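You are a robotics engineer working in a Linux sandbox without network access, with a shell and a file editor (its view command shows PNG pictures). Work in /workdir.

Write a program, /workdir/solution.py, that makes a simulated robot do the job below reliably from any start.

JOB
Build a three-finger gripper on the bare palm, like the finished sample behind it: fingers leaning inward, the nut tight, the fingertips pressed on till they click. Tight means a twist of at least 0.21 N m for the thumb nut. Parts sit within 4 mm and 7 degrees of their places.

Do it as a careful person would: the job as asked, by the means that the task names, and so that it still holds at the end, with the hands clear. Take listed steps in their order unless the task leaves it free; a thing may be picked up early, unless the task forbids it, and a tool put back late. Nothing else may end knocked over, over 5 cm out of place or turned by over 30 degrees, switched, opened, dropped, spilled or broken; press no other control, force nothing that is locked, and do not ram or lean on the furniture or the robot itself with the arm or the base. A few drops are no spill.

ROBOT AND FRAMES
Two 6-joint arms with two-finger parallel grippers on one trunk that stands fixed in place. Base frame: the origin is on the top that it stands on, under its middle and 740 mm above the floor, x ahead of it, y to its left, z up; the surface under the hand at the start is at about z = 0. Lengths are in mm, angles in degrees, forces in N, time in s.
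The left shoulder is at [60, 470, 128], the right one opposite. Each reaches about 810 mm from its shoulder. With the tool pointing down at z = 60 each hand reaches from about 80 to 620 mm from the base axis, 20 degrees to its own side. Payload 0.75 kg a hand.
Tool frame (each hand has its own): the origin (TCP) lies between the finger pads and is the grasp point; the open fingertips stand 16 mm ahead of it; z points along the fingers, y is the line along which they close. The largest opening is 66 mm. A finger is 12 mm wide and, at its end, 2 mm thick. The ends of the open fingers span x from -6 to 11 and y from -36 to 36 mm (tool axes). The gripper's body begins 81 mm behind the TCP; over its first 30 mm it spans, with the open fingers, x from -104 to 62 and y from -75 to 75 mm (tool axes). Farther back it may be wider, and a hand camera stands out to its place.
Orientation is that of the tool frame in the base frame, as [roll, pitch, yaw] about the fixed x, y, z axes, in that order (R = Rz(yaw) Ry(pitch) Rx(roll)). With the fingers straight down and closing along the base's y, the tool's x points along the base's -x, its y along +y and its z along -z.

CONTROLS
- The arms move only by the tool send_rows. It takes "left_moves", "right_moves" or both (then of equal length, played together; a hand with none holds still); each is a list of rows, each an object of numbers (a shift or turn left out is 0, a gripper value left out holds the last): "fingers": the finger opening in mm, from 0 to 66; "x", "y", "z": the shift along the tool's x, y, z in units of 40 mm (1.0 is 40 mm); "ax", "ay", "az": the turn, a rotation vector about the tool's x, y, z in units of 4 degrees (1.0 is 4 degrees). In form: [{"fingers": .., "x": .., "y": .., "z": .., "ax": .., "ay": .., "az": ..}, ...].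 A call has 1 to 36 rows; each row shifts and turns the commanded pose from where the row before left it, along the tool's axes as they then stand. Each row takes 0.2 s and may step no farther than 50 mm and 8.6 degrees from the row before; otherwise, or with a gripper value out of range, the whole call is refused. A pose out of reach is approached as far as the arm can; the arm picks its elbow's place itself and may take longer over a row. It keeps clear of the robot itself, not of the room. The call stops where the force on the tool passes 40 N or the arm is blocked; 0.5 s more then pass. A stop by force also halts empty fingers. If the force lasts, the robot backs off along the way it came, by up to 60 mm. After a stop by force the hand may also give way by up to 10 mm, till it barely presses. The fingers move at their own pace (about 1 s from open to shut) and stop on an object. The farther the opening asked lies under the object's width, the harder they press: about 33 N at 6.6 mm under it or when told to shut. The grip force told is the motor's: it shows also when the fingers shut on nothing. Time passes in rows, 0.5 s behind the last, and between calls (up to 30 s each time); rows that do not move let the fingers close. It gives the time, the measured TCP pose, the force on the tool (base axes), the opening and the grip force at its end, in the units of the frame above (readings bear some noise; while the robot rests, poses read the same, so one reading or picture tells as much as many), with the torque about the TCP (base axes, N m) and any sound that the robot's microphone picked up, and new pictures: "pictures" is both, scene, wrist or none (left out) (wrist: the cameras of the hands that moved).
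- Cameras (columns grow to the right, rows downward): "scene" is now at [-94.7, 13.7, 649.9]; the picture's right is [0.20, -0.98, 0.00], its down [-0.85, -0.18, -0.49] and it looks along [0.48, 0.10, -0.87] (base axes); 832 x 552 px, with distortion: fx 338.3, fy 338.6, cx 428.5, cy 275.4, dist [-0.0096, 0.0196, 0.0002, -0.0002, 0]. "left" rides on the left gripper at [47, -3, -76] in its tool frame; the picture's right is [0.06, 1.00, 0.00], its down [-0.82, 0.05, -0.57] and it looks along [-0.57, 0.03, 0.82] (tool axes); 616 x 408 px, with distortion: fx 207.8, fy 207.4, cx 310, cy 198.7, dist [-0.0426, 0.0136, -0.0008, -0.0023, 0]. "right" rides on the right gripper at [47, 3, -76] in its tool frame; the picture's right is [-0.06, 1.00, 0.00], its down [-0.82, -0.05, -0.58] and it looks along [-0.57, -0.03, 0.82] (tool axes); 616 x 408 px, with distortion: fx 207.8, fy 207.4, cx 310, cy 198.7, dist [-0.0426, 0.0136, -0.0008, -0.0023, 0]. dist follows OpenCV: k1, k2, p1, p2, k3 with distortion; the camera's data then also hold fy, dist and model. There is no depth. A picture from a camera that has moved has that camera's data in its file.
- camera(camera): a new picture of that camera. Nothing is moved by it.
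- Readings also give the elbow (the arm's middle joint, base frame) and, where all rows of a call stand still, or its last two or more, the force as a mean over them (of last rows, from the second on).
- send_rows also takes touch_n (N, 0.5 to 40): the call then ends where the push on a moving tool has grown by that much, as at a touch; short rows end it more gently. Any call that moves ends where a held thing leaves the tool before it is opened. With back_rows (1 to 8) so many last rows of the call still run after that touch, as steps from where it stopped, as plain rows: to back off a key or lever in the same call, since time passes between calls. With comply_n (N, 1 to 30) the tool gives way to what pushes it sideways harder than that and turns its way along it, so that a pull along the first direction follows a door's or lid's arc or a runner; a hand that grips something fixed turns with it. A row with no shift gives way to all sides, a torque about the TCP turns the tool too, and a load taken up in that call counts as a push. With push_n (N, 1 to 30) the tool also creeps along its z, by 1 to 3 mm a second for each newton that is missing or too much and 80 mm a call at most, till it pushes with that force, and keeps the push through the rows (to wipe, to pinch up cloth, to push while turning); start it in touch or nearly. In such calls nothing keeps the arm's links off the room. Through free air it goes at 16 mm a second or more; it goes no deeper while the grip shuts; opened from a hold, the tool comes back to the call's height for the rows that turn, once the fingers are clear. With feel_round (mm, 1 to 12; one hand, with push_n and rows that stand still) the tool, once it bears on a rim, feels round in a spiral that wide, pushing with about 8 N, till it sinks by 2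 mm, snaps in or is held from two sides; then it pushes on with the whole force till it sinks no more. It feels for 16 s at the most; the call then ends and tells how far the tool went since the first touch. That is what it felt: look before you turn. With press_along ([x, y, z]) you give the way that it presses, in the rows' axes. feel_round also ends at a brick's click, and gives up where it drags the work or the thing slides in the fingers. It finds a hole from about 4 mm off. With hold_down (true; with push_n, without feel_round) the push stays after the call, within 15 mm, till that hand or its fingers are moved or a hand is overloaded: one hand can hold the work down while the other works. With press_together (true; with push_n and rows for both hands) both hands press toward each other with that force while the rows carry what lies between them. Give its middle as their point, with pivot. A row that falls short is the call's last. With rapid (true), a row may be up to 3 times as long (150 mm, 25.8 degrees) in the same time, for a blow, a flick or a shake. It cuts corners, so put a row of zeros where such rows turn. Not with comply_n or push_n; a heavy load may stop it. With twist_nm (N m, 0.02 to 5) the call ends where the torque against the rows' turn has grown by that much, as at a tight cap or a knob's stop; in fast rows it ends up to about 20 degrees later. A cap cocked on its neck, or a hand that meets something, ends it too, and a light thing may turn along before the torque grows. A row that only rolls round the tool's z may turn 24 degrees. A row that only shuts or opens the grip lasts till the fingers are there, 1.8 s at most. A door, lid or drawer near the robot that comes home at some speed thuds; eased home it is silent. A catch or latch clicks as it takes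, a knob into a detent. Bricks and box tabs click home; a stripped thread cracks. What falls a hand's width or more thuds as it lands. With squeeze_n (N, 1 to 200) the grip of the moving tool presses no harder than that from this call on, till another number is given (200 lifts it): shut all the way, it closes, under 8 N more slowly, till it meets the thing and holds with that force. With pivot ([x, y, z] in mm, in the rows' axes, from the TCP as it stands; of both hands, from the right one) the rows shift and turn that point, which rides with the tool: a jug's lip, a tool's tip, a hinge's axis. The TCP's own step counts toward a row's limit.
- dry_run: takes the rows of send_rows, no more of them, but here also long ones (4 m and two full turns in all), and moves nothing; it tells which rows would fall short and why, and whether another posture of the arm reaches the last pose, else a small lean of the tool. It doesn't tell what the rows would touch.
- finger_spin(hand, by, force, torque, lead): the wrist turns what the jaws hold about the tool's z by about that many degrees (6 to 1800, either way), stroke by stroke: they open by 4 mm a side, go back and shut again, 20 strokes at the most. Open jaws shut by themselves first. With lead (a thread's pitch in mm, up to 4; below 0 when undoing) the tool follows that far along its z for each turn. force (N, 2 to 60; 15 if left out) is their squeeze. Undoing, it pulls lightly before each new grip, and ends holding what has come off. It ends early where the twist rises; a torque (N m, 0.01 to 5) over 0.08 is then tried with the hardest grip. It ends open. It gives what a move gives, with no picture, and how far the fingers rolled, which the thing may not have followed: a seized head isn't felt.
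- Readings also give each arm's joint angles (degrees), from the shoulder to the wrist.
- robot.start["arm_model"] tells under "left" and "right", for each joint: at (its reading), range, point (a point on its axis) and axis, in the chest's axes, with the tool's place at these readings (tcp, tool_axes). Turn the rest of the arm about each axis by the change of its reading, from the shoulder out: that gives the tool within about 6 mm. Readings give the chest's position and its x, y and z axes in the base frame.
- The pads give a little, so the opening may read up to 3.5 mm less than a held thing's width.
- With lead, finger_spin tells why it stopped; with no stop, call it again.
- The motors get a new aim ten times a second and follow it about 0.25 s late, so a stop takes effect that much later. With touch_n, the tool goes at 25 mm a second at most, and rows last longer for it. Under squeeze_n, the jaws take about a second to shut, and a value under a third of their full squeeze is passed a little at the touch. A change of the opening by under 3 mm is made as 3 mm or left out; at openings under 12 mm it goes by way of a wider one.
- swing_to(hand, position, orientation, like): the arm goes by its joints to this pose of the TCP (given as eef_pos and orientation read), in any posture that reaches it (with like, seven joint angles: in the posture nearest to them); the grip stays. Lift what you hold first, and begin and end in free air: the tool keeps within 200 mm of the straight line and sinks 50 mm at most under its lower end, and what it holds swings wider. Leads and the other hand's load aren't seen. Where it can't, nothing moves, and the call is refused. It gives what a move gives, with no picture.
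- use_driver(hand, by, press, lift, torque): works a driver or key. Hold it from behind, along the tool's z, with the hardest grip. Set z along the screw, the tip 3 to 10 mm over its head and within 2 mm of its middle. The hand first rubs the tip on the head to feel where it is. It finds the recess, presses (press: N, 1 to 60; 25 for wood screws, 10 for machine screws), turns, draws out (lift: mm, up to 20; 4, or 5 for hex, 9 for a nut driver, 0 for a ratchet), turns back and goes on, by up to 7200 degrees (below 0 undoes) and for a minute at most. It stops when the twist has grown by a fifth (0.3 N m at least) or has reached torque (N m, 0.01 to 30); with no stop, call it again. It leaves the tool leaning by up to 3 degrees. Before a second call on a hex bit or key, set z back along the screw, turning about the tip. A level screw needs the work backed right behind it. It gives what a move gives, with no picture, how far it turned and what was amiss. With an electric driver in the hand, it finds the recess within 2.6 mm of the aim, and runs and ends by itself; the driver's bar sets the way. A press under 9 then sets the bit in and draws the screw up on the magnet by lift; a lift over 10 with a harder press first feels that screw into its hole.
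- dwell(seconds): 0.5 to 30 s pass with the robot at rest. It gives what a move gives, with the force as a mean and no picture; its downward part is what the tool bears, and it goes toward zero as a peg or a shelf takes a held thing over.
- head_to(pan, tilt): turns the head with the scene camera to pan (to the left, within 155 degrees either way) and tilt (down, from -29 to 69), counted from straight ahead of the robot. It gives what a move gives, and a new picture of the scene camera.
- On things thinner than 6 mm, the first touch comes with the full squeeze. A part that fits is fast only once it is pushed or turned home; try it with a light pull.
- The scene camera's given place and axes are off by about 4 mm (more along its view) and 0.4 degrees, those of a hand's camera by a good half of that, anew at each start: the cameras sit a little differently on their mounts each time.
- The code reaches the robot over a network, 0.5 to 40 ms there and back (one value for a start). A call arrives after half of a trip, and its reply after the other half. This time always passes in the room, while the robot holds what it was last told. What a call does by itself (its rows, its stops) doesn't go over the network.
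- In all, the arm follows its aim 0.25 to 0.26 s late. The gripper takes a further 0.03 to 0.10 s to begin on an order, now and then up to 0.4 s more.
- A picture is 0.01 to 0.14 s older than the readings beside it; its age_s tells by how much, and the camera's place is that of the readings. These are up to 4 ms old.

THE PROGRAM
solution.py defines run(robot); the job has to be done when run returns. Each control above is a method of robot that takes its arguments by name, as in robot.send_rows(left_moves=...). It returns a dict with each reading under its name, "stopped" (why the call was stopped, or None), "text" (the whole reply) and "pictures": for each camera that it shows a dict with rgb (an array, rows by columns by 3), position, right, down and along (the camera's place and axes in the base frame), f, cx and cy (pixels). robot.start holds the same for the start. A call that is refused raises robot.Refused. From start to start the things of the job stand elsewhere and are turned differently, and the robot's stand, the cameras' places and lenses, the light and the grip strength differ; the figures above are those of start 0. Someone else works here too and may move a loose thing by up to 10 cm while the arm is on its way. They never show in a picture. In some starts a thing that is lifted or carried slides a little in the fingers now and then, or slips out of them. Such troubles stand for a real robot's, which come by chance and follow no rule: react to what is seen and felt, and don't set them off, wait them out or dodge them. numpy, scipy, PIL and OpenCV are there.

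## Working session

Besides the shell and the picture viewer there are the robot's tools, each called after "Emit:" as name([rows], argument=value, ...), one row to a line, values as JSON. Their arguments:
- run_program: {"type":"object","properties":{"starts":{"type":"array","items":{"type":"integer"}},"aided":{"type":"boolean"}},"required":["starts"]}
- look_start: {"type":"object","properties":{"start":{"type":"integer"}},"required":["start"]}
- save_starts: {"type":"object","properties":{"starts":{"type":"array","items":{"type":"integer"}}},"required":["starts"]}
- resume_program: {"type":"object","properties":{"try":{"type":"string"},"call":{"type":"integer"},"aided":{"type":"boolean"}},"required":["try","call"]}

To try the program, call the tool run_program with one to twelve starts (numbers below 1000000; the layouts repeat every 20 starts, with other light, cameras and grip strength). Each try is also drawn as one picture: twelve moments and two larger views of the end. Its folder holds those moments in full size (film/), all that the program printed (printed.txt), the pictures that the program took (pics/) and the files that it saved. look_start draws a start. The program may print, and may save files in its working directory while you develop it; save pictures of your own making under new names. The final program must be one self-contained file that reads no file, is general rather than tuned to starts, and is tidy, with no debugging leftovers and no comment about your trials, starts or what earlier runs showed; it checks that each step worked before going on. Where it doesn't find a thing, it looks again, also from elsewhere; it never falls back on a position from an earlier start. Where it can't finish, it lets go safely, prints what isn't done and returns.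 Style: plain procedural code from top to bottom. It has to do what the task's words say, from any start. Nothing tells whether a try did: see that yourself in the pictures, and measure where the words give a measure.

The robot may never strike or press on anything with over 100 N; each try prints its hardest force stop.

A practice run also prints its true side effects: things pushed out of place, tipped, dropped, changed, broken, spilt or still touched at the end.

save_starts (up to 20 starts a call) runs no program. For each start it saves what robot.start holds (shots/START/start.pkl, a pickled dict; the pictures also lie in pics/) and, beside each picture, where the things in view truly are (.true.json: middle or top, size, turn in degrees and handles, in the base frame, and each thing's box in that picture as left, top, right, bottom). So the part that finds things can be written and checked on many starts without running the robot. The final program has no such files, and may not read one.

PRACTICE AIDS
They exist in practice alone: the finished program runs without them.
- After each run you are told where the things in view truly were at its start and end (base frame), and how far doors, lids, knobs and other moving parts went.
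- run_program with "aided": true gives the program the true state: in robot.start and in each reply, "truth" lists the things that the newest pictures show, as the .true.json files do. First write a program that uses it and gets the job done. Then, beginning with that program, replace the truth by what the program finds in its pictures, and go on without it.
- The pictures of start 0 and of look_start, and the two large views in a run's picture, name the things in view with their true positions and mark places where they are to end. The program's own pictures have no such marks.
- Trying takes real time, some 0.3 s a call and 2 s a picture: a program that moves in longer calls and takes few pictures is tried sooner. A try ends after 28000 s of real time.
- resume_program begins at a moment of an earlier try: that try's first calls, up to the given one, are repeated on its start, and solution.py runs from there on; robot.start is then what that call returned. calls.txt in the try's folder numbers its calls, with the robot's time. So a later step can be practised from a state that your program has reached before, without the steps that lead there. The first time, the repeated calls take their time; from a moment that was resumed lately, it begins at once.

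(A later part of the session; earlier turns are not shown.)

```bash
cd /workdir && cat src/g_look.py src/i_handle.py
```

```text
# ---------------------------------------------------------------- looking

def scene_view(cell, pan=0, tilt=64):
    picture = cell.robot.head_to(pan=pan, tilt=tilt)["pictures"]["scene"]
    hands = [body for arm in cell.arms.values() for body in [(HAND, tool_pose(arm))] + jaws_at(tool_pose(arm), arm.opening)]
    return make_view(picture, cell.scene_error @ camera_pose(picture), hands)


def wrist_view(arm, close=True):
    """A view from the hand's camera. Close by, in the hand's shadow, white looks like any grey."""
    picture = play(arm, [{}], pictures="wrist")["pictures"][arm.side]
    view = make_view(picture, tool_pose(arm) @ arm.mount, jaws_at(tool_pose(arm), arm.opening))
    if close:
        view.colours["white"] = view.colours["grey"]
    return view


def of_kind(cell, kind):
    return [thing for thing in cell.things if thing.kind == kind]


def with_load(cell, thing):
    """The thing and all that it carries."""
    return [thing] + [part for other in cell.things if other.on is thing for part in with_load(cell, other)]


def mounted(cell, kind):
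    return [thing for thing in with_load(cell, cell.palm) if thing.kind == kind]


def loose(cell, kind):
    return without(of_kind(cell, kind), mounted(cell, kind))


def missing(cell, kind):
    return WANTED[kind] - len(of_kind(cell, kind))


def forget(cell, thing):
    cell.things = without(cell.things, with_load(cell, thing))


def shift_all(cell, thing, change):
    for part in with_load(cell, thing):
        part.pose = change @ part.pose


def track(cell, view, thing, doubt, reach, yaws=(0,)):
    """Fits a thing and its load near where they were last seen. The reach is in mm."""
    group = with_load(cell, thing)
    pivot = shift(*middle_of(thing))
    guesses = [moved(bodies_of(group), pivot @ turn("z", yaw) @ inv(pivot)) for yaw in yaws]
    pixels = int(min(64, 2 + span(view, pivot, reach)))
    fit = best_fit(view, guesses, all_but(cell, group), doubt, pixels)
    fit.change = fit.pose @ inv(thing.pose)
    return fit


def tops_for(cell, kind):
    """Where a part of that kind may lie besides the table: only one whose turn has come can have fallen."""
    due = cell.palm and kind in ORDER and not any(open_seats(cell, earlier) for earlier in ORDER[:ORDER.index(kind)])
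    return [thing for thing in cell.things if thing.kind in TOPS and due]


def add_stand(cell, view, pose):
    """Adds the stand with the finished sample on it, fitted anew now that the sample is known to hide its back."""
    guesses = [[(SHAPES["stand"], pose @ turn("z", yaw))] for yaw in range(-15, 16, 5)]
    fit = best_fit(view, guesses, [(SHAPES["sample"], pose)], (8, 8, 0.5, 0.3, 0.3, 2), 10, keep=len(guesses))
    stand = make_thing("stand", fit.pose)
    cell.things += [stand, make_thing("sample", fit.pose, stand)]


def find_missing(cell, view, kinds):
    """Adds what shows of the missing things of these kinds. The gripper's open seats are left to a look from near by."""
    for kind in kinds:
        for holder in of_kind(cell, "holder") if kind == "finger" and missing(cell, kind) else ():
            standing = fingers_in(view, holder, without(cell.things, with_load(cell, holder)[1:]))
            new = [finger for finger in standing if times_refuted(cell.refuted[kind], finger.pose, finger.shape) < 2
                   and all(norm((finger.pose - other.pose)[:3, 3]) > 15 for other in of_kind(cell, kind))]
            cell.things += new[:missing(cell, kind)]
        count, tops = missing(cell, kind), tops_for(cell, kind)
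        seated = [make_thing(kind, seat_pose(seat)) for seat in open_seats(cell, kind)] if tops else []
        for fit in search(view, kind, cell.things + seated, count, tops, cell.refuted[kind]) if count else ():
            if kind == "stand":
                add_stand(cell, view, fit.pose)
            else:
                cell.things.append(make_thing(kind, fit.pose, views=[view]))


def survey(cell):
    """Finds from the scene camera what has moved or is not yet known.

    After every second false find of a kind, the search for it is left to the hands' cameras.
    """
    kinds = [kind for kind, spots in cell.refuted.items() if len(spots) % 2 or not spots]
    for arm in cell.arms.values():
        park(cell, arm)
    for pan, tilt in ((0, 64), (35, 60), (-35, 60)):
        view = scene_view(cell, pan, tilt)
        if pan == 0:
            review(cell, view)
        find_missing(cell, view, kinds)
        if not any(missing(cell, kind) for kind in kinds):
            break
    if not of_kind(cell, "palm"):
        raise Trouble("the palm is not in sight")
    cell.palm = of_kind(cell, "palm")[0]


def review(cell, view):
    """Follows the palm, and forgets the loose things that no longer show where they were."""
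    for palm in of_kind(cell, "palm"):
        fit = track(cell, view, palm, (80, 80, 0.2, 0.1, 0.1, 12), 120, range(-50, 51, 10))
        if fit.share > 0.4 and (norm((fit.pose - palm.pose)[:2, 3]) > 6 or abs(to_step(fit.change)[5]) > 6):
            shift_all(cell, palm, fit.change)
    for thing in without(cell.things, held_parts(cell)):
        if thing.on is None and thing.kind in WANTED and thing.kind not in ("palm", "stand"):
            fit = track(cell, view, thing, (5, 5, 0.5, 0.3, 0.3, 3), 12)
            if fit.cover < 0.75 * FILL[thing.kind] or fit.share < 0.35 or not on_table(thing):
                forget(cell, thing)


def look_around(cell):
    """Looks with the hands' cameras for parts that are hidden from the scene camera."""
    for arm in cell.arms.values():
        for x, share in ((300, 0.2), (420, 0.45), (140, 0.4), (300, 0.8)):
            if not arm.held and any(missing(cell, kind) for kind in ORDER):
                spot = np.array([x, share * arm.shoulder[1], 270])
                travel(cell, arm, shift(*spot) @ turn("z", heading(spot - arm.shoulder)) @ turn("y", -15) @ DOWN)
                find_missing(cell, wrist_view(arm, close=False), WANTED)
        park(cell, arm)


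# ---------------------------------------------------------------- calibration

# How the hand leans outward and sideways, and rolls, for its sights of the palm.
SIGHTS = [(10, 0, 0), (-10, 0, -90), (40, 20, 0), (40, -20, 30), (0, 0, 110)]


def calibrate_mount(arm, view):
    """How the camera sits on the hand, from where the jaws show; and the share of their edges that agrees."""
    nominal = view.pose @ inv(arm.mount) @ arm.nominal_mount
    jaws = [(Record(**{**vars(jaw), "planes": []}), pose) for jaw, pose in view.hand]
    bare = Record(**{**vars(view), "hand": [], "pose": nominal, "back": inv(nominal)})
    fits = [fit_edges(bare, jaws, [], nominal, (2, 2, 2, 0.25, 0.25, 0.25), np.r_[start, 0, 0, 0], (7, 5, 3, 2, 1.5, 1.5))
            for start in itertools.product((0, -3, 3), (0, -3, 3), (-2, 2))]
    fit = max(fits, key=lambda fit: fit.share)
    return to_step(inv(nominal) @ inv(fit.change) @ nominal), fit.share


def viewpoint(cell, arm, spot, outward, sideways, roll, unseen=()):
    """A pose from which the hand's camera sees the spot and its surroundings, leaning and rolled about as asked, or None."""
    cloud = cloud_of([*all_but(cell, []), *unseen])
    for lean in range(outward, 61, 8):
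        for distance in (105, 140, 180, 220):
            pose = (shift(*spot) @ turn("z", heading(spot - arm.shoulder)) @ turn("y", -lean) @ turn("x", sideways)
                    @ turn("z", roll) @ DOWN @ shift(-25, 0, -distance))
            if room_in_joints(arm, pose) > 12 and clearance(arm, joints(arm, pose), 66, cloud) > 35:
                return pose
    return None


def solve_biases(cell, sights, seen_from_scene):
    """Sets the joints' offsets and the palm's pose that agree best with all its sights. Returns the worst misfit."""
    def misfits(values):
        palm = seen_from_scene @ shift(*values[12:14]) @ turn("z", values[14])
        biases = dict(zip(cell.arms, (values[:6], values[6:12])))
        each = [to_step(inv(palm) @ links(arm, q + biases[arm.side])[2] @ arm.mount @ seen) for arm, q, seen in sights]
        return np.r_[(np.array(each) / [0.7, 0.7, 0.7, 0.25, 0.25, 0.25]).ravel(), values[:12] / 2.5, values[12:] / [7, 7, 3]]

    solution = least_squares(misfits, np.zeros(15))
    for arm, bias in zip(cell.arms.values(), (solution.x[:6], solution.x[6:12])):
        arm.bias = bias
    cell.palm.pose = seen_from_scene @ shift(*solution.x[12:14]) @ turn("z", solution.x[14])
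    return abs(solution.fun[:-15]).max()


def sight_palm(cell, view):
    """The palm's pose in the frame of a camera whose own place is known only roughly."""
    rough = track(cell, view, cell.palm, (20, 20, 20, 4, 4, 6), 50, range(-8, 9, 4))
    top, best = shift(*place(rough.pose, PALM_TOP * UP)), rough
    for yaw, reach in itertools.product((0, -15, 15, -30, 30), (12, 24)):
        if best.share < 0.85:
            fit = fit_edges(view, [(cell.palm.shape, rough.pose)], all_but(cell, [cell.palm]), top, (20, 20, 20, 5, 5, 20),
                            [0, 0, 0, 0, 0, yaw], np.geomspace(reach, 1.5, 10))
            fit.pose = fit.change @ rough.pose
            best = fit if fit.share > best.share + 0.03 else best
    if best.share < 0.45:
        raise Trouble("the palm is not where it was seen")
    return view.back @ min(alike("palm", best.pose), key=lambda pose: angle_between(pose[:3, 0], cell.palm.pose[:3, 0]))


def calibrate(cell, failures):
    """The joints' readings are some degrees off. Each hand looks at the palm from several sides to learn by how much.

    Where that keeps failing, each of the sides is left out in turn.
    """
    seen_from_scene, sights = levelled(cell.palm.pose), []
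    ways = SIGHTS if failures < 2 else np.roll(SIGHTS, -failures, axis=0)[1:]
    for arm in cell.arms.values():
        mounts = []
        set_jaws(arm, 66)
        for outward, sideways, roll in ways:
            goal = viewpoint(cell, arm, place(cell.palm.pose, PALM_TOP * UP), outward, sideways, roll)
            if goal is None:
                continue
            travel(cell, arm, goal)
            view = wrist_view(arm)
            mounts.append(calibrate_mount(arm, view))
            best = max(share for _, share in mounts)
            arm.mount = arm.nominal_mount @ from_step(np.median([step for step, share in mounts if share > best - 0.08], axis=0))
            sights.append((arm, arm.q, sight_palm(cell, view)))
            if solve_biases(cell, sights, seen_from_scene) > 7:
                raise Trouble("the sights of the palm disagree")
        park(cell, arm)
    error = shift(*(cell.palm.pose - seen_from_scene)[:3, 3])
    cell.scene_error = error @ cell.scene_error
    for thing in cell.things:
        if thing.kind not in ("palm", "mast", "base"):
            thing.pose = error @ thing.pose
    cell.calibrated = True


# ---------------------------------------------------------------- taking and putting down

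PADS = np.array([3.3, 0.0, 8.0])
JAW_END = np.array([3.3, 0.0, 16.5])
# How far and toward which side the hand may lean when it pushes a part along.
LEANS = [(0, 0), *itertools.product((22, 44), range(0, 360, 45))]
# How the hand may lean outward and sideways, and roll, for a look at a part.
VIEWPOINTS = [(20, 0, 0), (-5, 0, 0), (45, 0, 0), (20, 25, 0), (20, -25, 0), (10, 20, 80), (10, -20, -80)]


def shows(thing, fit):
    return fit.share + 0.4 * min(1, fit.cover / FILL[thing.kind]) > 0.78


def refute(cell, thing):
    cell.refuted[thing.kind].append(middle_of(thing))
    forget(cell, thing)
    raise Trouble(f"the {thing.kind} is not where it was seen")


def fit_hosted(cell, view, thing):
    """Fits a part that stands in the holder or in a seat, after its host."""
    if thing.on.kind != "holder":
        return track(cell, view, thing, (4, 4, 3, 3, 3, 4), 10)
    fit = track(cell, view, thing.on, (12, 12, 3, 1, 1, 4), 22, range(-8, 9, 4))
    if shows(thing.on, fit):
        shift_all(cell, thing.on, fit.change)
    return track(cell, view, thing, (2, 2, 1, 2, 2, 3), 3)


def first_look(cell, arm, thing):
    """Finds a part from near by. One that may have fallen is tried in all the ways and places that it can lie."""
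    view, fallen = wrist_view(arm), has_fallen(thing)
    both = Record(**{**vars(view), "earlier": thing.views[-3:] if fallen else []})
    if thing.on:
        fit = fit_hosted(cell, view, thing)
    else:
        yaws = (-20, -10, 0, 10, 20) if fallen or thing.shape.period else (0,)
        free = fallen and (thing.examined or not on_table(thing))
        fit = track(cell, both, thing, (6, 6, 5, 4, 4, 8) if free else (12, 12, 0.2, 0.7, 0.7, 8), 25, yaws)
        if thing.kind in LOOK_ALIKES:
            fit, askew = (fit_alike(both, thing.kind, fit.pose, all_but(cell, [thing]), way) for way in (free, True))
            askew.pose = askew.pose if free else at_rest(thing.kind, askew.pose)
            fit = askew if askew.amount > 1.3 * fit.amount else fit
    if fallen or fit.share < (0.45 if thing.on else 0.6):
        for other in search(both, thing.kind, without(cell.things, [thing]), 1, tops_for(cell, thing.kind)):
            better = other.share + other.support > fit.share + fit.support + 0.05 * (not fallen) or not shows(thing, fit)
            if better and other.share > 0.55 and norm((other.pose - thing.pose)[:2, 3]) < 150:
                fit, thing.on = other, None
    if not shows(thing, fit):
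        refute(cell, thing)
    sunk = max(0, -1 - lowest([(thing.shape, fit.pose)]))
    thing.pose, thing.examined = shift(z=sunk) @ fit.pose, True
    thing.views.append(view)


def approach(cell, carry):
    """Brings the open hand before the part and looks at it. Says whether the planned grasp still serves."""
    arm, thing, grasp = cell.arms[carry.side], carry.thing, carry.grasp
    thing.pose = carry.start
    set_jaws(arm, grasp.width + 20)
    travel(cell, arm, thing.pose @ grasp.pose @ shift(z=-STAND_OFF))
    first_look(cell, arm, thing)
    thing.pose = min(alike(thing.kind, thing.pose), key=lambda pose: norm(to_step(inv(carry.start) @ pose)[3:]))
    change = to_step(inv(carry.start) @ thing.pose)
    return (norm(change[:3]) < 30 and norm(change[3:]) < 30 and room_in_joints(arm, thing.pose @ grasp.pose) > 3
            and elbow_room(arm, grasp, thing.pose, 35, cloud_of(all_but(cell, [thing]))) > 0)


def seize(arm, thing, grasp):
    """Goes the last of the way to a part and shuts the jaws on it."""
    goal, opening = thing.pose @ grasp.pose, arm.opening
    move_straight(arm, goal @ shift(z=-11))
    nudge(arm, goal @ shift(z=-5), PADS)
    nudge(arm, goal, PADS)
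    settle(arm, goal, PADS, along=2.5, tries=2)
    if norm(miss_of(arm, goal, PADS)[:3]) > 8:
        raise Trouble(f"the {arm.side} hand does not get to the {thing.kind}")
    tool = tool_pose(arm)
    set_jaws(arm, 0)
    if not grasp.width - 6 < arm.opening < grasp.width + 3:
        shut = arm.opening
        set_jaws(arm, opening)
        move_straight(arm, tool @ shift(z=-STAND_OFF))
        raise Trouble(f"the jaws shut to {shut:.0f} mm on the {thing.kind}")
    arm.held, arm.grasp, arm.grip, arm.mishaps = thing, grasp, squared(inv(tool) @ thing.pose, grasp), 0
    thing.on = None


def pick(cell, carry):
    arm, thing, grasp = cell.arms[carry.side], carry.thing, carry.grasp
    arm.failed.append(thing.pose @ grasp.pose)
    thing.views.clear()
    move_straight(arm, thing.pose @ grasp.pose @ shift(z=-26))
    fit = track(cell, wrist_view(arm), thing, (2, 2, 2, 1.5, 1.5, 2) if has_fallen(thing) else (2, 2, 0.3, 0.7, 0.7, 2), 5)
    if not shows(thing, fit):
        refute(cell, thing)
    thing.pose = fit.pose
    seize(arm, thing, grasp)
    arm.failed.pop()
    move_straight(arm, shift(z=35) @ thing.pose @ inv(arm.grip), 6)
    see_grip(arm, wrist_view(arm))


def squared(grip, grasp):
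    """The pose of a part in the hand once the jaws have centred it and turned it square to them."""
    slip = to_step(grip @ grasp.pose)
    return from_step(slip * [1, 0, 1, 0, 1, 0]) @ inv(grasp.pose)


def see_grip(arm, view):
    """Corrects where the held part is in the hand, and hides it from further use of the picture."""
    thing, tool = arm.held, tool_pose(arm)
    pads, ray = tool @ shift(*PADS), arm.mount[:3, 2] * [1, 0, 1]
    fit = best_fit(view, [[(thing.shape, tool @ arm.grip)]], [], (1, 0.5, 1, 0.7, 2, 0.7), 3, tool)
    for pitches, depths in (([0], [0]), (range(-24, 25, 6), (0, -8, 8))):
        if fit.share < 0.7:
            guesses = [[(thing.shape, pads @ shift(*depth * ray) @ turn("y", pitch) @ inv(pads) @ tool @ arm.grip)]
                       for pitch in pitches for depth in depths]
            slipped = best_fit(view, guesses, [], (4, 0.5, 4, 0.7, 5, 0.7), 24, tool, keep=7)
            fit = slipped if slipped.share > fit.share + 0.07 else fit
    if fit.share < 0.35:
        raise Trouble(f"the {thing.kind} does not show in the hand")
    arm.grip, thing.pose = inv(tool) @ fit.pose, fit.pose
    view.hand.append((thing.shape, thing.pose))


def let_go(arm, wider=14):
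    """Opens the jaws by that much and draws them straight back."""
    thing = arm.held
    thing.pose = tool_pose(arm) @ arm.grip
    set_jaws(arm, arm.grasp.width + wider)
    arm.held = None
    move_straight(arm, tool_pose(arm) @ shift(z=-35), 8)
    return thing


def put_down(cell, arm, pose):
    travel(cell, arm, shift(z=25) @ pose @ inv(arm.grip))
    with contextlib.suppress(Trouble):
        see_grip(arm, wrist_view(arm))
    middle = place(arm.grip, arm.held.shape.middle)
    settle(arm, shift(z=6) @ pose @ inv(arm.grip), middle, across=3, along=2, tries=3)
    settle(arm, shift(z=-1) @ pose @ inv(arm.grip), middle, across=3, along=1.8, tries=2)
    thing = let_go(arm)
    thing.pose, thing.examined = at_rest(thing.kind, shift(*(thing.pose - pose)[:2, 3]) @ pose), False


def lay_down(cell, arm):
    """Puts what the hand holds on a free spot of the table."""
    carry = cheapest(tumbles(cell, arm.held, starts_of(cell, arm.held), -1))
    if carry.cost == np.inf:
        raise Trouble(f"there is no place for the {arm.held.kind}")
    put_down(cell, arm, carry.end)


def examine(cell, thing):
    """Looks at a part from where the least of it is hidden and, if it isn't round, its profile shows."""
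    points, others = place(thing.pose, thing.shape.skin), all_but(cell, [thing])

    def merit(arm, goal):
        eye = (goal @ arm.mount)[:3, 3]
        ray = middle_of(thing) - eye
        covered = np.mean(np.any([hidden(points, eye, *body, -2) for body in others], axis=0))
        return 0.6 * bool(thing.shape.period) * abs(ray @ thing.pose[:3, 1]) / norm(ray) - covered - norm(ray) / 600

    ways = [(arm, viewpoint(cell, arm, middle_of(thing), outward, sideways, roll))
            for arm in cell.arms.values() for outward, sideways, roll in VIEWPOINTS]
    ways = [(arm, goal) for arm, goal in ways if goal is not None]
    if not ways:
        forget(cell, thing)
        raise Trouble(f"the {thing.kind} is out of reach")
    arm, goal = max(ways, key=lambda way: merit(*way))
    clear_for(cell, arm)
    set_jaws(arm, 66)
    travel(cell, arm, goal)
    first_look(cell, arm, thing)


def shoves(cell, thing):
    """The ways to push a part along with shut jaws, each as the tool's poses, with its cost."""
    cloud = cloud_of(all_but(cell, [thing]))
    cloud = cloud[norm(cloud - middle_of(thing), axis=1) < 330]
    own, middle = place(thing.pose, thing.shape.skin), middle_of(thing)
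    for way in range(0, 360, 30):
        ahead = turn("z", way)[:3, 0]
        rooms = [gap(moved(bodies_of([thing]), shift(*length * ahead + 4 * UP)), cloud) for length in (0, 15, 30, 45, 60)]
        if min(rooms[1:]) < min(rooms[0], 3) - 2:
            continue
        start = middle - ahead * (((middle - own) @ ahead).max() + 14)
        start[2] = max(own[:, 2].min() + 8, middle[2] - 3)
        end = (middle + 60 * ahead)[:2]
        merit = (norm(cloud[:, :2] - end, axis=1) - cloud[:, 2] / 4).min(initial=60) - max(0, norm(end - [280, 0]) - 200) / 4
        for arm, (lean, side), roll in itertools.product(cell.arms.values(), LEANS, range(0, 360, 90)):
            tool = shift(*start) @ turn("z", side) @ turn("y", lean) @ turn("z", way - side + roll) @ DOWN @ shift(*-JAW_END)
            poses = [tool @ shift(z=-45)] + [shift(*length * ahead) @ tool for length in (0, 25, 50, 70)]
            if min(room_in_joints(arm, pose) for pose in poses) > 12:
                yield Record(arm=arm, poses=poses, cost=lean / 5 - merit, cloud=cloud)


def shove(cell, thing):
    """Pushes a part that no grasp can take toward free room."""
    for way in sorted(shoves(cell, thing), key=lambda way: way.cost):
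        arm, own = way.arm, place(thing.pose, thing.shape.skin)
        if (all(clearance(arm, joints(arm, pose), 0, way.cloud) > 3 for pose in way.poses)
                and all(clearance(arm, joints(arm, pose), 0, own) > 2 for pose in way.poses[:2])):
            clear_for(cell, arm)
            set_jaws(arm, 0)
            travel(cell, arm, way.poses[0])
            forget(cell, thing)
            settle(arm, way.poses[1], JAW_END, across=3, tries=2)
            move_straight(arm, way.poses[-1], 8)
            move_straight(arm, way.poses[-1] @ shift(z=-45), 8)
            raise Trouble(f"the {thing.kind} had to be pushed clear")
    raise Trouble(f"no grasp brings the {thing.kind} to its place")
```

```bash
cd /workdir && cat src/e_search.py && python3 dev/sum.py runs/037_start219 | cut -c1-200 | tail -60
```

```text
# ---------------------------------------------------------------- finding things

ORDER = ("knuckle", "plate", "nut", "finger", "tip")
WANTED = {"stand": 1, "palm": 1, "plate": 1, "knuckle": 3, "nut": 1, "holder": 1, "finger": 3, "tip": 3}
# Half the thickness of each kind's blob, and the share of its outline that its colour fills from afar.
GIRTH = {"stand": 35, "palm": 62, "plate": 26, "knuckle": 13, "nut": 13, "holder": 24, "finger": 10, "tip": 9}
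FILL = {"stand": 0.35, "palm": 0.8, "plate": 0.85, "knuckle": 0.72, "nut": 0.72, "holder": 0.75, "finger": 0.7, "tip": 0.5}
SLOTS = [shift(x, 0, 6) for x in (-55, 0, 55)]
# The things on which a fallen part can come to rest, and the heights of their tops.
TOPS = {"holder": 24.0, "palm": PALM_TOP}


def make_thing(kind, pose, on=None, views=()):
    """A thing in the cell: on the table or on the thing that carries it, and fast once screwed or pressed home.

    Its views are those that have shown it since it last moved; squeezed is the line along which a tip was last held.
    """
    return Record(kind=kind, shape=SHAPES[kind], pose=pose, on=on, views=list(views), fast=False, examined=False,
                  squeezed=UP)


def bodies_of(things):
    return [(thing.shape, thing.pose) for thing in things]


def without(things, some):
    return [thing for thing in things if not any(thing is other for other in some)]


def middle_of(thing):
    return place(thing.pose, thing.shape.middle)


def on_table(thing):
    """Whether the thing rests on the table alone, and neither leans nor lies on something."""
    rest = at_rest(thing.kind, thing.pose)
    return abs((middle_of(thing) - place(rest, thing.shape.middle))[2]) < 4 and angle_between(rest[:3, 2], thing.pose[:3, 2]) < 7


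def has_fallen(thing):
    return not thing.on and not (thing.pose[2, 2] > 0.95 and on_table(thing))


def leanings(kind):
    """Ways in which a part may lean on something, with its lowest corner at the height 0."""
    ways, tilts = (0, 90, 180) if kind == "knuckle" else (0,), (25, 45, 60, 78) if kind == "finger" else (22, 45)
    poses = [turn("y", tilt) @ turn("z", way) for way in ways for tilt in tilts]
    return [shift(z=-lowest([(SHAPES[kind], pose)])) @ pose for pose in poses]


def poses_behind(view, pixel, shape, rests, level):
    """The poses, in one of these rests at that level, in which the shape's middle shows in the pixel."""
    poses = []
    for rest in rests:
        middle = place(rest, shape.middle)
        spot = at_height(view, pixel, level + middle[2])
        yaws = np.arange(0, shape.period or 1, 10 if shape.radius > 60 else 20) if abs(rest[2, 2]) > 0.99 else range(0, 360, 20)
        poses += [shift(*spot) @ turn("z", yaw) @ shift(*-middle) @ rest for yaw in yaws]
    return poses


def seeds(view, kind, things, level=0.0):
    """Pixels in the middle of unexplained blobs on the mat that are about as thick as that kind, best first."""
    shape = SHAPES[kind]
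    mat = cv2.morphologyEx((view.colours["green"] > 0.5).astype(np.uint8), cv2.MORPH_OPEN, np.ones((9, 9), np.uint8))
    if not mat.any():
        return []
    table = cv2.fillConvexPoly(np.zeros_like(mat), cv2.convexHull(cv2.findNonZero(mat)), 1)
    blobs = (view.colours[shape.colour] > 0.5) * table * (1 - silhouette(view, bodies_of(things) + view.hand, 1))
    blobs = cv2.morphologyEx(blobs, cv2.MORPH_CLOSE, np.ones((3, 3), np.uint8))
    depth = cv2.GaussianBlur(cv2.distanceTransform(blobs, cv2.DIST_L2, 5), (0, 0), 1)
    _, labels, stats, _ = cv2.connectedComponentsWithStats(blobs)
    ranked = []
    for row, column in np.argwhere((depth > 1.2) & (depth == cv2.dilate(depth, np.ones((7, 7), np.uint8)))):
        pixel = np.array([column, row], float)
        spot = at_height(view, pixel, level + shape.middle[2])
        thickness = depth[row, column] / span(view, shift(*spot), GIRTH[kind])
        if 0.3 < thickness < 1.8 and norm(spot[:2]) < 800:
            expected = silhouette(view, [(shape, shift(*spot[:2], level))]).sum() + 1
            ranked.append((abs(np.log(thickness)) + abs(np.log(stats[labels[row, column], 4] / expected)), pixel))
    return [pixel for oddness, pixel in sorted(ranked, key=lambda pair: pair[0]) if oddness < 4]


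def is_over(top, point, margin):
    return gap(bodies_of([top]), np.array([[*point[:2], TOPS[top.kind] - 1]])) < margin


def alike(kind, pose):
    """The poses in which the thing would look and lie the same."""
    return [pose @ turn("z", yaw) for yaw in range(0, 360, SHAPES[kind].period or 15)]


def at_rest(kind, pose):
    """The nearest pose in which the thing rests on the table."""
    shape = SHAPES[kind]
    pose, rest = max(itertools.product(alike(kind, pose), shape.rests), key=lambda pair: pair[0][2, :3] @ pair[1][2, :3])
    return shift(*place(pose, shape.middle)[:2]) @ turn("z", heading((pose @ inv(rest))[:2, 0])) @ rest


def fit_alike(view, kind, pose, others, askew):
    """The best fit of this pose and of those that look like it."""
    shape = SHAPES[kind]
    poses = [pose @ change for change in LOOK_ALIKES.get(kind, [np.eye(4)])]
    guesses = [[(shape, pose if askew else at_rest(kind, pose))] for pose in poses]
    doubt = (6, 6, 5, 5, 5, 6) if askew else (6, 6, 0.3, 0.4, 0.4, 6)
    return best_fit(view, guesses, others, doubt, 2 + int(min(10, span(view, pose, 4))), keep=len(guesses))


def strangeness(view, body, things):
    """The share of the body's surroundings that is neither the mat nor a known thing."""
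    around = silhouette(view, [body], 5) > silhouette(view, [body, *bodies_of(things), *view.hand], 1)
    return (1 - view.colours["green"][around]).sum() / (around.sum() + 20)


def fit_blob(view, pixel, kind, things, top=None, askew=False):
    """The pose of a thing of that kind, on the table or the top, that best explains the blob at the pixel.

    One that is askew must be borne by something.
    """
    shape, others = SHAPES[kind], bodies_of(without(things, [top]))
    rests = (shape.rests if top or not askew else []) + (leanings(kind) if askew else [])
    poses = poses_behind(view, pixel, shape, rests, TOPS[top.kind] if top else 0)
    reach = min(60, 4 + int(span(view, poses[0], max(shape.radius / 2, shape.radius - GIRTH[kind]))))
    doubt = (15, 15, 8, 8, 8, 12) if askew else (15, 15, 0.5, 0.3, 0.3, 12)
    fit = best_fit(view, [[(shape, pose)] for pose in poses], others, doubt, reach, keep=8 if askew else 5)
    if kind in LOOK_ALIKES:
        fit = fit_alike(view, kind, fit.pose, others, askew)
    fit.belief = min(1, fit.cover / FILL[kind]) - fit.spill + fit.share - 0.15 * askew
    fit.belief -= max(0, strangeness(view, (shape, fit.pose), things) - 0.3) if kind in ORDER else 0
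    borne = gap(bodies_of(things), place(fit.pose, shape.skin)) < 10 and lowest([(shape, fit.pose)]) > -10
    if gap(bodies_of(things), place(fit.pose, shape.middle)[None]) < 0 or askew and not borne:
        fit.belief = 0
    return fit


def times_refuted(refuted, pose, shape):
    return sum(norm(place(pose, shape.middle) - spot) < 15 for spot in refuted)


def search(view, kind, things, count, tops=(), refuted=()):
    """The fits of up to that many things of a kind, on the table or on the tops, besides the things already known.

    A fit is believed less for each time that a near look has found nothing at its spot.
    """
    found, tried = [], np.zeros(view.size[::-1], np.uint8)
    pixels = seeds(view, kind, things)[:4 * count + 6]
    for top in tops:
        on_top = seeds(view, kind, without(things, [top]), TOPS[top.kind])
        pixels += [pixel for pixel in on_top if is_over(top, at_height(view, pixel, TOPS[top.kind]), 5)][:3]
    for pixel in pixels:
        if tried[int(pixel[1]), int(pixel[0])] or sum(fit.belief > 1.65 for fit in found) >= count:
            continue
        known = things + [make_thing(kind, fit.pose) for fit in found]
        behind = [top for top in tops if is_over(top, at_height(view, pixel, TOPS[top.kind] + 10), 35)]
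        fits = [fit_blob(view, pixel, kind, known)] + [fit_blob(view, pixel, kind, known, top, True) for top in behind]
        if tops and gap(bodies_of(known), at_height(view, pixel, 20)[None]) < SHAPES[kind].radius:
            fits.append(fit_blob(view, pixel, kind, known, None, True))
        for fit in fits:
            fit.belief -= 0.1 * times_refuted(refuted, fit.pose, SHAPES[kind]) ** 2
        most = 1 + max(fit.amount for fit in fits)
        fit = max(fits, key=lambda fit: fit.belief + (fit.belief > 0) * (fit.support + 0.4 * fit.amount / most))
        if fit.cover > (0.35 if tops else 0.6) * FILL[kind] and fit.spill < 0.4 and fit.belief > 1.2:
            found.append(fit)
            tried |= silhouette(view, [(SHAPES[kind], fit.pose)], 1)
    return sorted(found, key=lambda fit: -fit.belief)[:count]


def fingers_in(view, holder, things):
    """The fingers that stand in the holder's slots. Each must show also where no other finger could."""
    shape, others = SHAPES["finger"], bodies_of(things)
    rows = [[(shape, holder.pose @ slot @ turn("z", way)) for slot in SLOTS] for way in (0, 180)]
    fit = best_fit(view, rows, others, (2, 2, 1, 0.3, 0.3, 2), 3)
    row = moved(min(rows, key=lambda row: angle_between(row[0][1][:3, 0], fit.pose[:3, 0])), fit.change)
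    found = []
    for number, body in enumerate(row):
        whole = silhouette(view, [body]) > silhouette(view, view.hand, 1)
        own = whole > silhouette(view, row[:number] + row[number + 1:], 1)
        parts = [part for part in (whole, own, own > silhouette(view, bodies_of([holder]))) if part.sum() > 20]
        if parts and min(view.colours["orange"][part].mean() for part in parts) > 0.4:
            found.append(make_thing("finger", body[1], holder))
    return found
== runs/037_start219
; 29 knuckle l p0  | | OK; 69 knuckle l p0  !!83 TEST : drop knuckle [115. 255. 95.] [90 inspect] [99 look_around]; 99 knuckle l p0  | OK; 128 knuckle l p0  | OK
; 157 plate l p0  | 1(19N) OK; 190 nut l p0  !!202 TEST : drop nut [291. 395. 95.] [209 inspect] [218 look_around]; 218 nut l p0  !!221 approach : replan
; 221 nut l p165 RELAY 180>105  !!232 seize : the left arm stopped in row 1 (left hand): the force [237 inspect] [246 look_around] !!246 plan : nothing [246 shove] !!251 shove : the nut had to be push
; 265 nut l p0  !!268 approach : replan; 268 nut l p165 RELAY 180>105  [290 examine]; 295 nut l p0  | OK h8.38 s s s h5.33 s s s h2.66 s ~0.16 ~0.20 ~0.29 ~0.29 ~0.21 ~0.23 ~0.31 ~0.36 T h1.2
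; 447 finger l p-15  !!461 TEST : drop finger [390. 110. 178.] [471 inspect] [480 look_around]; 480 finger r p30  | -1/1.9(13N) OK; 510 finger l p0  | -0(17N) OK
; 541 finger r p30  | OK; 572 tip l p0  !!585 TEST : drop tip [237. -13. 120.] <heard: thud> [594 inspect] [603 look_around] [603 examine] !!606 first_look : the tip is not where it was seen [612 insp
; 849 tip l p15  | snap; 882 tip r p0 RELAY ; 900 tip l p0  | 3/1.9(12N) snap -1/0.9(13N); 929 tip r p0 RELAY  !!933 first_look : the tip is not where it was seen
937 END real 2008s clock 1797.8
```

```bash
cd /workdir && cat src/c_arm.py src/h_grasps.py
```

```text
# ---------------------------------------------------------------- arms

# Width of the band in which a joint's friction holds it against its motor, shoulder to wrist.
STICKY = np.array([0.3, 2.0, 0.7, 0.1, 0.3, 0.4])
# A joint that trails its command by more than this is held back, and the rest of the lag is given up.
MOST_LAG = 5.0
DOWN = turn("y", 180)


def make_arm(robot, side):
    start = robot.start
    model = start["arm_model"][side]
    points = np.array(model["point"], float)
    shoulder, elbow, wrist = points[1], points[3], points[5]
    arm = Record(robot=robot, side=side, bias=np.zeros(6), slack=np.zeros(6), clicked=False,
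                 held=None, grip=None, grasp=None, mishaps=0, failed=[],
                 shoulder=np.array(start["chest position"]) + shoulder @ np.array(start["chest axes"]),
                 lengths=(norm(elbow - shoulder), norm(wrist - elbow), norm(model["tcp"] - wrist)))
    take_readings(arm, start)
    arm.aim = arm.read
    real = [0, 1, 3, 4, 5, 6]
    zero = (arm.q - np.array(model["at"])[real]) * [0, 1, 1, 0, 1, 0]
    arm.low, arm.high = np.array(model["range"], float)[real].T + zero
    arm.low[[2, 4]] = 12, 12
    arm.mount = arm.nominal_mount = inv(arm.read) @ camera_pose(start["pictures"][side])
    return arm


def links(arm, q):
    """Elbow, wrist and tool pose at the joint angles q."""
    elbow = shift(*arm.shoulder) @ turn("z", q[0]) @ turn("y", q[1]) @ shift(z=arm.lengths[0])
    wrist = elbow @ turn("y", q[2]) @ shift(z=arm.lengths[1])
    tool = wrist @ turn("z", q[3]) @ turn("y", q[4]) @ turn("z", q[5]) @ shift(z=arm.lengths[2])
    return elbow[:3, 3], wrist[:3, 3], tool


def joints(arm, tool):
    """Joint angles, elbow up, for a tool pose; the elbow is straight where that is too far off."""
    upper, fore, hand = arm.lengths
    reach = tool[:3, 3] - hand * tool[:3, 2] - arm.shoulder
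    bend = np.arccos(np.clip((reach @ reach - upper ** 2 - fore ** 2) / (2 * upper * fore), -1, 1))
    lean = np.arctan2(norm(reach[:2]), reach[2]) - np.arctan2(fore * np.sin(bend), upper + fore * np.cos(bend))
    rest = (turn("z", heading(reach)) @ turn("y", np.degrees(lean + bend))).T @ tool
    pitch = np.arccos(np.clip(rest[2, 2], -1, 1))
    return np.r_[heading(reach), np.degrees([lean, bend]), heading(rest[:2, 2]), np.degrees(pitch),
                 heading((-rest[2, 0], rest[2, 1]))]


def room_in_joints(arm, tool):
    """How far the nearest joint is from its end at that tool pose."""
    q = joints(arm, tool)
    return min((q - arm.low).min(), (arm.high - q).min())


def tool_pose(arm):
    """Where the tool truly is: the readings, corrected by the joints' calibration."""
    return links(arm, arm.q + arm.bias)[2]


def take_readings(arm, reply):
    arm.read = shift(*reply[arm.side + "_eef_pos"])
    arm.read[:3, :3] = Rotation.from_euler("xyz", reply[arm.side + "_orientation"], degrees=True).as_matrix()
    arm.q = joints(arm, arm.read)
    arm.opening = reply[arm.side + "_opening"]
    arm.force = np.array(reply[arm.side + "_contact_force"])
    arm.twist = -np.array(reply[arm.side + "_moment"]) @ arm.read[:3, 2]
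    arm.clicked = arm.clicked or any(sound in str(reply.get("heard")) for sound in ("snap", "click"))


def fell_short(reply):
    return "out of reach" in reply["text"]


def play(arm, rows, aim=None, **options):
    """Plays rows that take the command to the aim. Where they stop or fall short, the robot sets the command back."""
    reply = arm.robot.send_rows(**{arm.side + "_moves": rows}, **options)
    take_readings(arm, reply)
    arm.aim = arm.aim if aim is None else aim
    if reply["stopped"] or fell_short(reply):
        in_place = not reply["stopped"] and "short by 0.0 mm" in reply["text"]
        arm.aim, arm.slack = shift(*(arm.aim - arm.read)[:3, 3] * in_place) @ arm.read, np.zeros(6)
    if reply["stopped"]:
        raise Trouble(f"the {arm.side} arm {reply['stopped']}")
    return reply


def row_between(start, end):
    step = to_step(inv(start) @ end) / [40, 40, 40, 4, 4, 4]
    return {name: value for name, value in zip(("x", "y", "z", "ax", "ay", "az"), step.tolist()) if abs(value) > 1e-9}


def send(arm, aims):
    """Commands the tool through these poses, one a row."""
    for first in range(0, len(aims), 36):
        before, aimed, path = arm.q, joints(arm, arm.aim), [arm.aim, *aims[first:first + 36]]
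        if fell_short(play(arm, [row_between(a, b) for a, b in zip(path, path[1:])], path[-1])):
            raise Trouble(f"the {arm.side} arm falls short of its aim")
        arm.slack = np.clip(arm.slack + joints(arm, arm.aim) - aimed - (arm.q - before), -STICKY / 2, STICKY / 2)


def move_joints(arm, goals, pace=30.0):
    """Moves through these true joint angles, taking up the friction where a joint turns back: at speed, in its own row."""
    aimed, slack, aims = joints(arm, arm.aim), arm.slack, []
    q = aimed + arm.bias - np.clip(aimed - arm.q, -MOST_LAG, MOST_LAG)
    for goal in goals:
        change = goal - q
        wanted = slack + (np.sign(change) * STICKY / 2 - slack) * np.clip(abs(change) / (0.05 + 0.06 * STICKY), 0, 1) ** 2
        aimed = aimed + wanted - slack
        path = [links(arm, aimed + change * t)[2] for t in np.linspace(0, 1, 9)]
        steps = abs(np.array([to_step(inv(a) @ b) for a, b in zip(path, path[1:])]))
        count = int(8 * max(norm(steps[:, :3], axis=1).max() / pace, norm(steps[:, 3:], axis=1).max() / 5.4)) + 1
        aims += [links(arm, aimed + change * i / count)[2] for i in range(0 if pace > 15 else 1, count + 1)]
        aimed, q, slack = aimed + change, goal, wanted
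    send(arm, aims)


def move_straight(arm, goal, pace=15.0):
    now = tool_pose(arm)
    step = to_step(inv(now) @ goal)
    count = int(norm(step[:3]) / 25) + 1
    move_joints(arm, [joints(arm, now @ from_step(step * (i + 1) / count)) for i in range(count)], pace)


def joint_rates(arm, point):
    """How a point of the tool (given in its frame) shifts and the tool turns, per degree of each joint."""
    now, rates = tool_pose(arm), []
    for step in 0.01 * np.eye(6):
        then = links(arm, arm.q + arm.bias + step)[2]
        rates.append(np.r_[place(then, point) - place(now, point), to_step(then @ inv(now))[3:]] * 100)
    return np.array(rates).T


def miss_of(arm, goal, point):
    now = tool_pose(arm)
    return np.r_[place(goal, point) - place(now, point), to_step(goal @ inv(now))[3:]]


def nudge(arm, goal, point):
    """A small move toward the goal, as exact as can be for the point's level place.

    A joint that turns back stops at an uncertain angle, so it does that only where the others can't make up for it.
    """
    weights = np.array([4, 4, 1.2, 2, 2, 2.5])
    rates, miss = joint_rates(arm, point) * weights[:, None], miss_of(arm, goal, point) * weights
    best = None
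    for back in itertools.product((False, True), repeat=3):
        free = np.r_[back, True, True, True]
        low, high = np.where(free | (arm.slack < 0), -np.inf, 0), np.where(free | (arm.slack >= 0), np.inf, 0)
        solution = lsq_linear(rates, miss, (low, high), "bvls")
        cost = 2 * solution.cost + np.dot(back, (3, 14, 10))
        if best is None or cost < best.cost:
            best = Record(cost=cost, change=solution.x)
    move_joints(arm, [arm.q + arm.bias + best.change], 8)


def settle(arm, goal, point=(0, 0, 0), across=1.0, along=2.0, tries=5):
    """Brings the tool to the goal, its point to within the given level and upright distances."""
    if norm(miss_of(arm, goal, point)) > 14:
        move_straight(arm, goal)
    for _ in range(tries):
        miss = miss_of(arm, goal, point)
        if norm(miss[:2]) < across and abs(miss[2]) < along and norm(miss[3:]) < 1.5 + across / 2:
            break
        nudge(arm, goal, point)


def set_jaws(arm, opening):
    play(arm, [{"fingers": float(min(opening, 66))}])


def shift_command(arm, change):
    """Changes what the joints are told while their friction, or the work, keeps them where they are."""
    aimed, count = joints(arm, arm.aim), int(abs(change).sum() / 3) + 1
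    send(arm, [links(arm, aimed + change * (i + 1) / count)[2] for i in range(count)])
    arm.slack = np.zeros(6)


def sag_of(arm):
    """By how much the command leads the joints to bear the weight, while the hand touches nothing."""
    return joints(arm, arm.aim) - arm.q - arm.slack


def ease_off(arm, sag):
    shift_command(arm, arm.q + sag - joints(arm, arm.aim))


def roll(arm, degrees):
    """Turns the wrist's last joint alone, and rests for a steady reading."""
    count = int(abs(degrees) / 23) + 1
    send(arm, [arm.aim @ turn("z", degrees * min(1, (number + 1) / count)) for number in range(count + 2)])


def camera_pose(picture):
    pose = shift(*picture["position"])
    pose[:3, :3] = Rotation.from_matrix(np.c_[picture["right"], picture["down"], picture["along"]]).as_matrix()
    return pose


# ---------------------------------------------------------------- choosing grasps

# Where the jaws can take each part: a frame in the part whose y is the closing line, the part's width there,
# how far the jaws' ends may reach past that line (best first), and how much worse that place is than the best.
GRIPS = {
    "knuckle": [(shift(z=28), 24.0, (8.5, 6), 0), (shift(z=28) @ turn("z", 90), 24.2, (8.5, 6), 0)],
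    "finger": [(shift(-6, 0, 56), 18.0, (8.5, 5), 0),
               (shift(-5, 0, 50) @ turn("y", -10.3) @ turn("z", 90), 20.0, (8.5, 5), 1),
               (shift(z=23) @ turn("z", 90), 24.4, (5,), 6)],
    "plate": [(shift(z=15.5), 23.8, (6.5,), 0), (shift(z=2.7), 58.0, (6,), 6)],
    "nut": [(shift(z=10.5), 29.6, (7,), 0), (shift(z=8.5), 29.6, (3,), 3)],
    "tip": [(shift(z=14), 22.0, (8.5, 6), 0)],
}
STAND_OFF = 55


def grasps_of(kind):
    """The ways to hold a part: each with the tool's pose in the part's frame."""
    shape, grasps = SHAPES[kind], []
    for frame, width, depths, cost in GRIPS[kind]:
        for depth, pitch, flip in itertools.product(depths, range(-165 if shape.period else 0, 181, 15), (0, 180)):
            pose = frame @ turn("y", pitch) @ DOWN @ turn("z", flip) @ shift(-3.3, 0, depth - 16.5)
            if gap([(HAND, pose)] + jaws_at(pose, width + 8), shape.skin) > 1:
                grasps.append(Record(number=len(grasps), pose=pose, width=width, pitch=pitch, cost=cost + (depths[0] - depth) / 2))
    return grasps


GRASPS = {kind: grasps_of(kind) for kind in GRIPS}


def strain(arm, grasp, pose, rise):
    """How awkward it is for the arm to hold a part at that pose and to lift it; infinite where it can't."""
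    tool = pose @ grasp.pose
    if tool[2, 2] > -0.45 or abs(tool[2, 1]) > 0.3:
        return np.inf
    room = min(room_in_joints(arm, each) for each in (tool, shift(z=rise) @ tool, tool @ shift(z=-STAND_OFF)))
    if room < 6:
        return np.inf
    q, steps = joints(arm, tool), [to_step(inv(failed) @ tool) for failed in arm.failed]
    failures = sum(norm(step[:3]) < 20 and norm(step[3:]) < 25 for step in steps)
    cost = (angle_between(tool[:3, 2], -UP) / 28) ** 2 + (max(0, 32 - room) / 14) ** 2 + abs(q[3]) / 90 + abs(q[5]) / 150
    return cost + 4 * failures if failures < 2 else np.inf


def elbow_room(arm, grasp, pose, rise, cloud):
    tool = pose @ grasp.pose
    stops = (tool, tool @ shift(z=-25), tool @ shift(z=-STAND_OFF), shift(z=rise) @ tool)
    return min(clearance(arm, joints(arm, each), grasp.width + 14, cloud) for each in stops)


def best_hold(arm, grasp, poses, rise, cloud):
    """Of several poses of a part, the best for this grasp, and its cost."""
    best = Record(cost=np.inf, pose=None)
    for cost, pose in sorted(((strain(arm, grasp, pose, rise), pose) for pose in poses), key=lambda pair: pair[0]):
        if cost >= best.cost:
            break
        room = elbow_room(arm, grasp, pose, rise, cloud)
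        cost += max(0, 8 - room) / 4
        if room > 1.5 and cost < best.cost:
            best = Record(cost=cost, pose=pose)
    return best


def holds(cell, thing, poses, rise, among=None):
    """For each arm and grasp that can hold the thing in one of these poses: the best such pose and its cost."""
    found, cloud = {}, cloud_of(all_but(cell, [thing]))
    cloud = cloud[norm(cloud - poses[0][:3, 3], axis=1) < 330]
    for side, number in sorted(among or itertools.product(cell.arms, range(len(GRASPS[thing.kind])))):
        hold = best_hold(cell.arms[side], GRASPS[thing.kind][number], poses, rise, cloud)
        if hold.pose is not None:
            found[side, number] = hold
    return found


def best_carry(thing, starts, ends, seat=None, extra=0.0):
    """The cheapest arm and grasp that serve at both ends."""
    grasps = GRASPS[thing.kind]
    return cheapest(Record(thing=thing, side=side, grasp=grasps[number], seat=seat, start=start.pose, end=ends[side, number].pose,
                           cost=start.cost + 1.5 * ends[side, number].cost + grasps[number].cost + extra)
                    for (side, number), start in starts.items() if (side, number) in ends)


def free_spots(cell, thing):
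    """Places on the table between the arms with room round them, best first."""
    cloud = cloud_of(all_but(cell, [thing]))[:, :2]
    spots = []
    for x, y in itertools.product(range(120, 421, 20), range(-200, 201, 20)):
        room = norm(cloud - [x, y], axis=1).min() - thing.shape.radius
        far = max(norm(arm.shoulder[:2] - [x, y]) for arm in cell.arms.values())
        if room > 25:
            spots.append((far - 4 * min(room, 60), np.array([x, y])))
    chosen = []
    for _, spot in sorted(spots, key=lambda pair: pair[0]):
        if all(norm(spot - other) > 70 for other in chosen):
            chosen.append(spot)
    return chosen[:4]


def cheapest(carries):
    return min(carries, key=lambda carry: carry.cost, default=Record(cost=np.inf))


def starts_of(cell, thing):
    """The holds in which the thing can be taken, or the one in which it is held."""
    for side, arm in cell.arms.items():
        if arm.held is thing:
            return {(side, arm.grasp.number): Record(cost=0.0, pose=thing.pose)}
    return holds(cell, thing, alike(thing.kind, thing.pose), 35)


def ends_at(cell, thing, seat):
    return holds(cell, thing, alike(seat.kind, seat_pose(seat)), seat.entry + 25)


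def plan(cell, things, seats):
    """The best next carry: one of the things to one of the seats, else to a place where it can be taken better.

    Such a place is a free spot of the table or, for a finger that lies, a slot of the holder.
    """
    starts = [(thing, starts_of(cell, thing)) for thing in things]
    ends = [(seat, ends_at(cell, things[0], seat)) for seat in seats]
    best = cheapest(best_carry(thing, start, end, seat) for thing, start in starts for seat, end in ends)
    if best.cost > 9 and things[0].kind == "finger":
        slots = [(seat, ends_at(cell, things[0], seat)) for seat in open_slots(cell) if things[0].on is None]
        best = cheapest([best, *moves_between_seats(cell, starts, ends),
                         *(best_carry(thing, start, end, seat, 8) for thing, start in starts for seat, end in slots)])
        ends += [(seat, {key: Record(cost=hold.cost + 5, pose=hold.pose) for key, hold in end.items()}) for seat, end in slots]
    for thing, start in starts:
        if best.cost > 8.5 and start:
            best = detour(cell, thing, start, [end for _, end in ends], best)
    if best.cost == np.inf:
        best = cheapest(carry for thing, start in starts for carry in tumbles(cell, thing, start, thing.pose[2, 2] + 0.4))
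    return best


def moves_between_seats(cell, starts, ends):
    """A finger can move on from a seat that is easier to fill."""
    for finger in () if held_parts(cell) else mounted(cell, "finger"):
        here = starts_of(cell, finger)
        refill = cheapest(best_carry(thing, start, here) for thing, start in starts).cost
        yield from (best_carry(finger, here, end, seat, refill + 3) for seat, end in ends)


def detour(cell, thing, start, ends, best):
    """A carry to a place on the table from which the thing can go on, if that beats the best so far."""
    useful = set().union(*ends)
    for spot, rest in itertools.product(free_spots(cell, thing), thing.shape.rests[thing.kind == "finger":]):
        for yaw in range(0, 360, 45) if thing.shape.period or abs(rest[2, 2]) < 0.99 else [0]:
            poses = alike(thing.kind, shift(*spot) @ turn("z", yaw) @ rest)
            there = holds(cell, thing, poses, 35, start)
            if useful and best_carry(thing, start, there).cost + 3 < best.cost:
                between = holds(cell, thing, poses, 35, useful)
                onward = cheapest(best_carry(thing, between, end) for end in ends).cost
                best = cheapest([best, best_carry(thing, start, there, None, onward + 3)])
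            if best.cost < 8.5:
                return best
    return best


def tumbles(cell, thing, start, upright):
    """Carries that end just over the table, steady or not, with the thing's z pointing up by at least that much."""
    cloud, spots = cloud_of(all_but(cell, [thing])), free_spots(cell, thing)[:2]
    for (side, number), lean in itertools.product(start, range(-60, 61, 15)):
        grasp, tool = GRASPS[thing.kind][number], turn("y", lean) @ DOWN
        pose = tool @ inv(grasp.pose)
        foot = lowest([(thing.shape, pose)])
        lift = max(-foot, 6 - lowest([(HAND, tool), *jaws_at(tool, grasp.width)]))
        if pose[2, 2] >= upright and lift + foot < 40:
            poses = [shift(*spot, lift) @ turn("z", yaw) @ pose for spot in spots for yaw in range(0, 360, 45)]
            end = best_hold(cell.arms[side], grasp, poses, 35, cloud)
            yield best_carry(thing, start, {(side, number): end}, None, 40 * (1 - pose[2, 2]) + (lift + foot) / 3)
```

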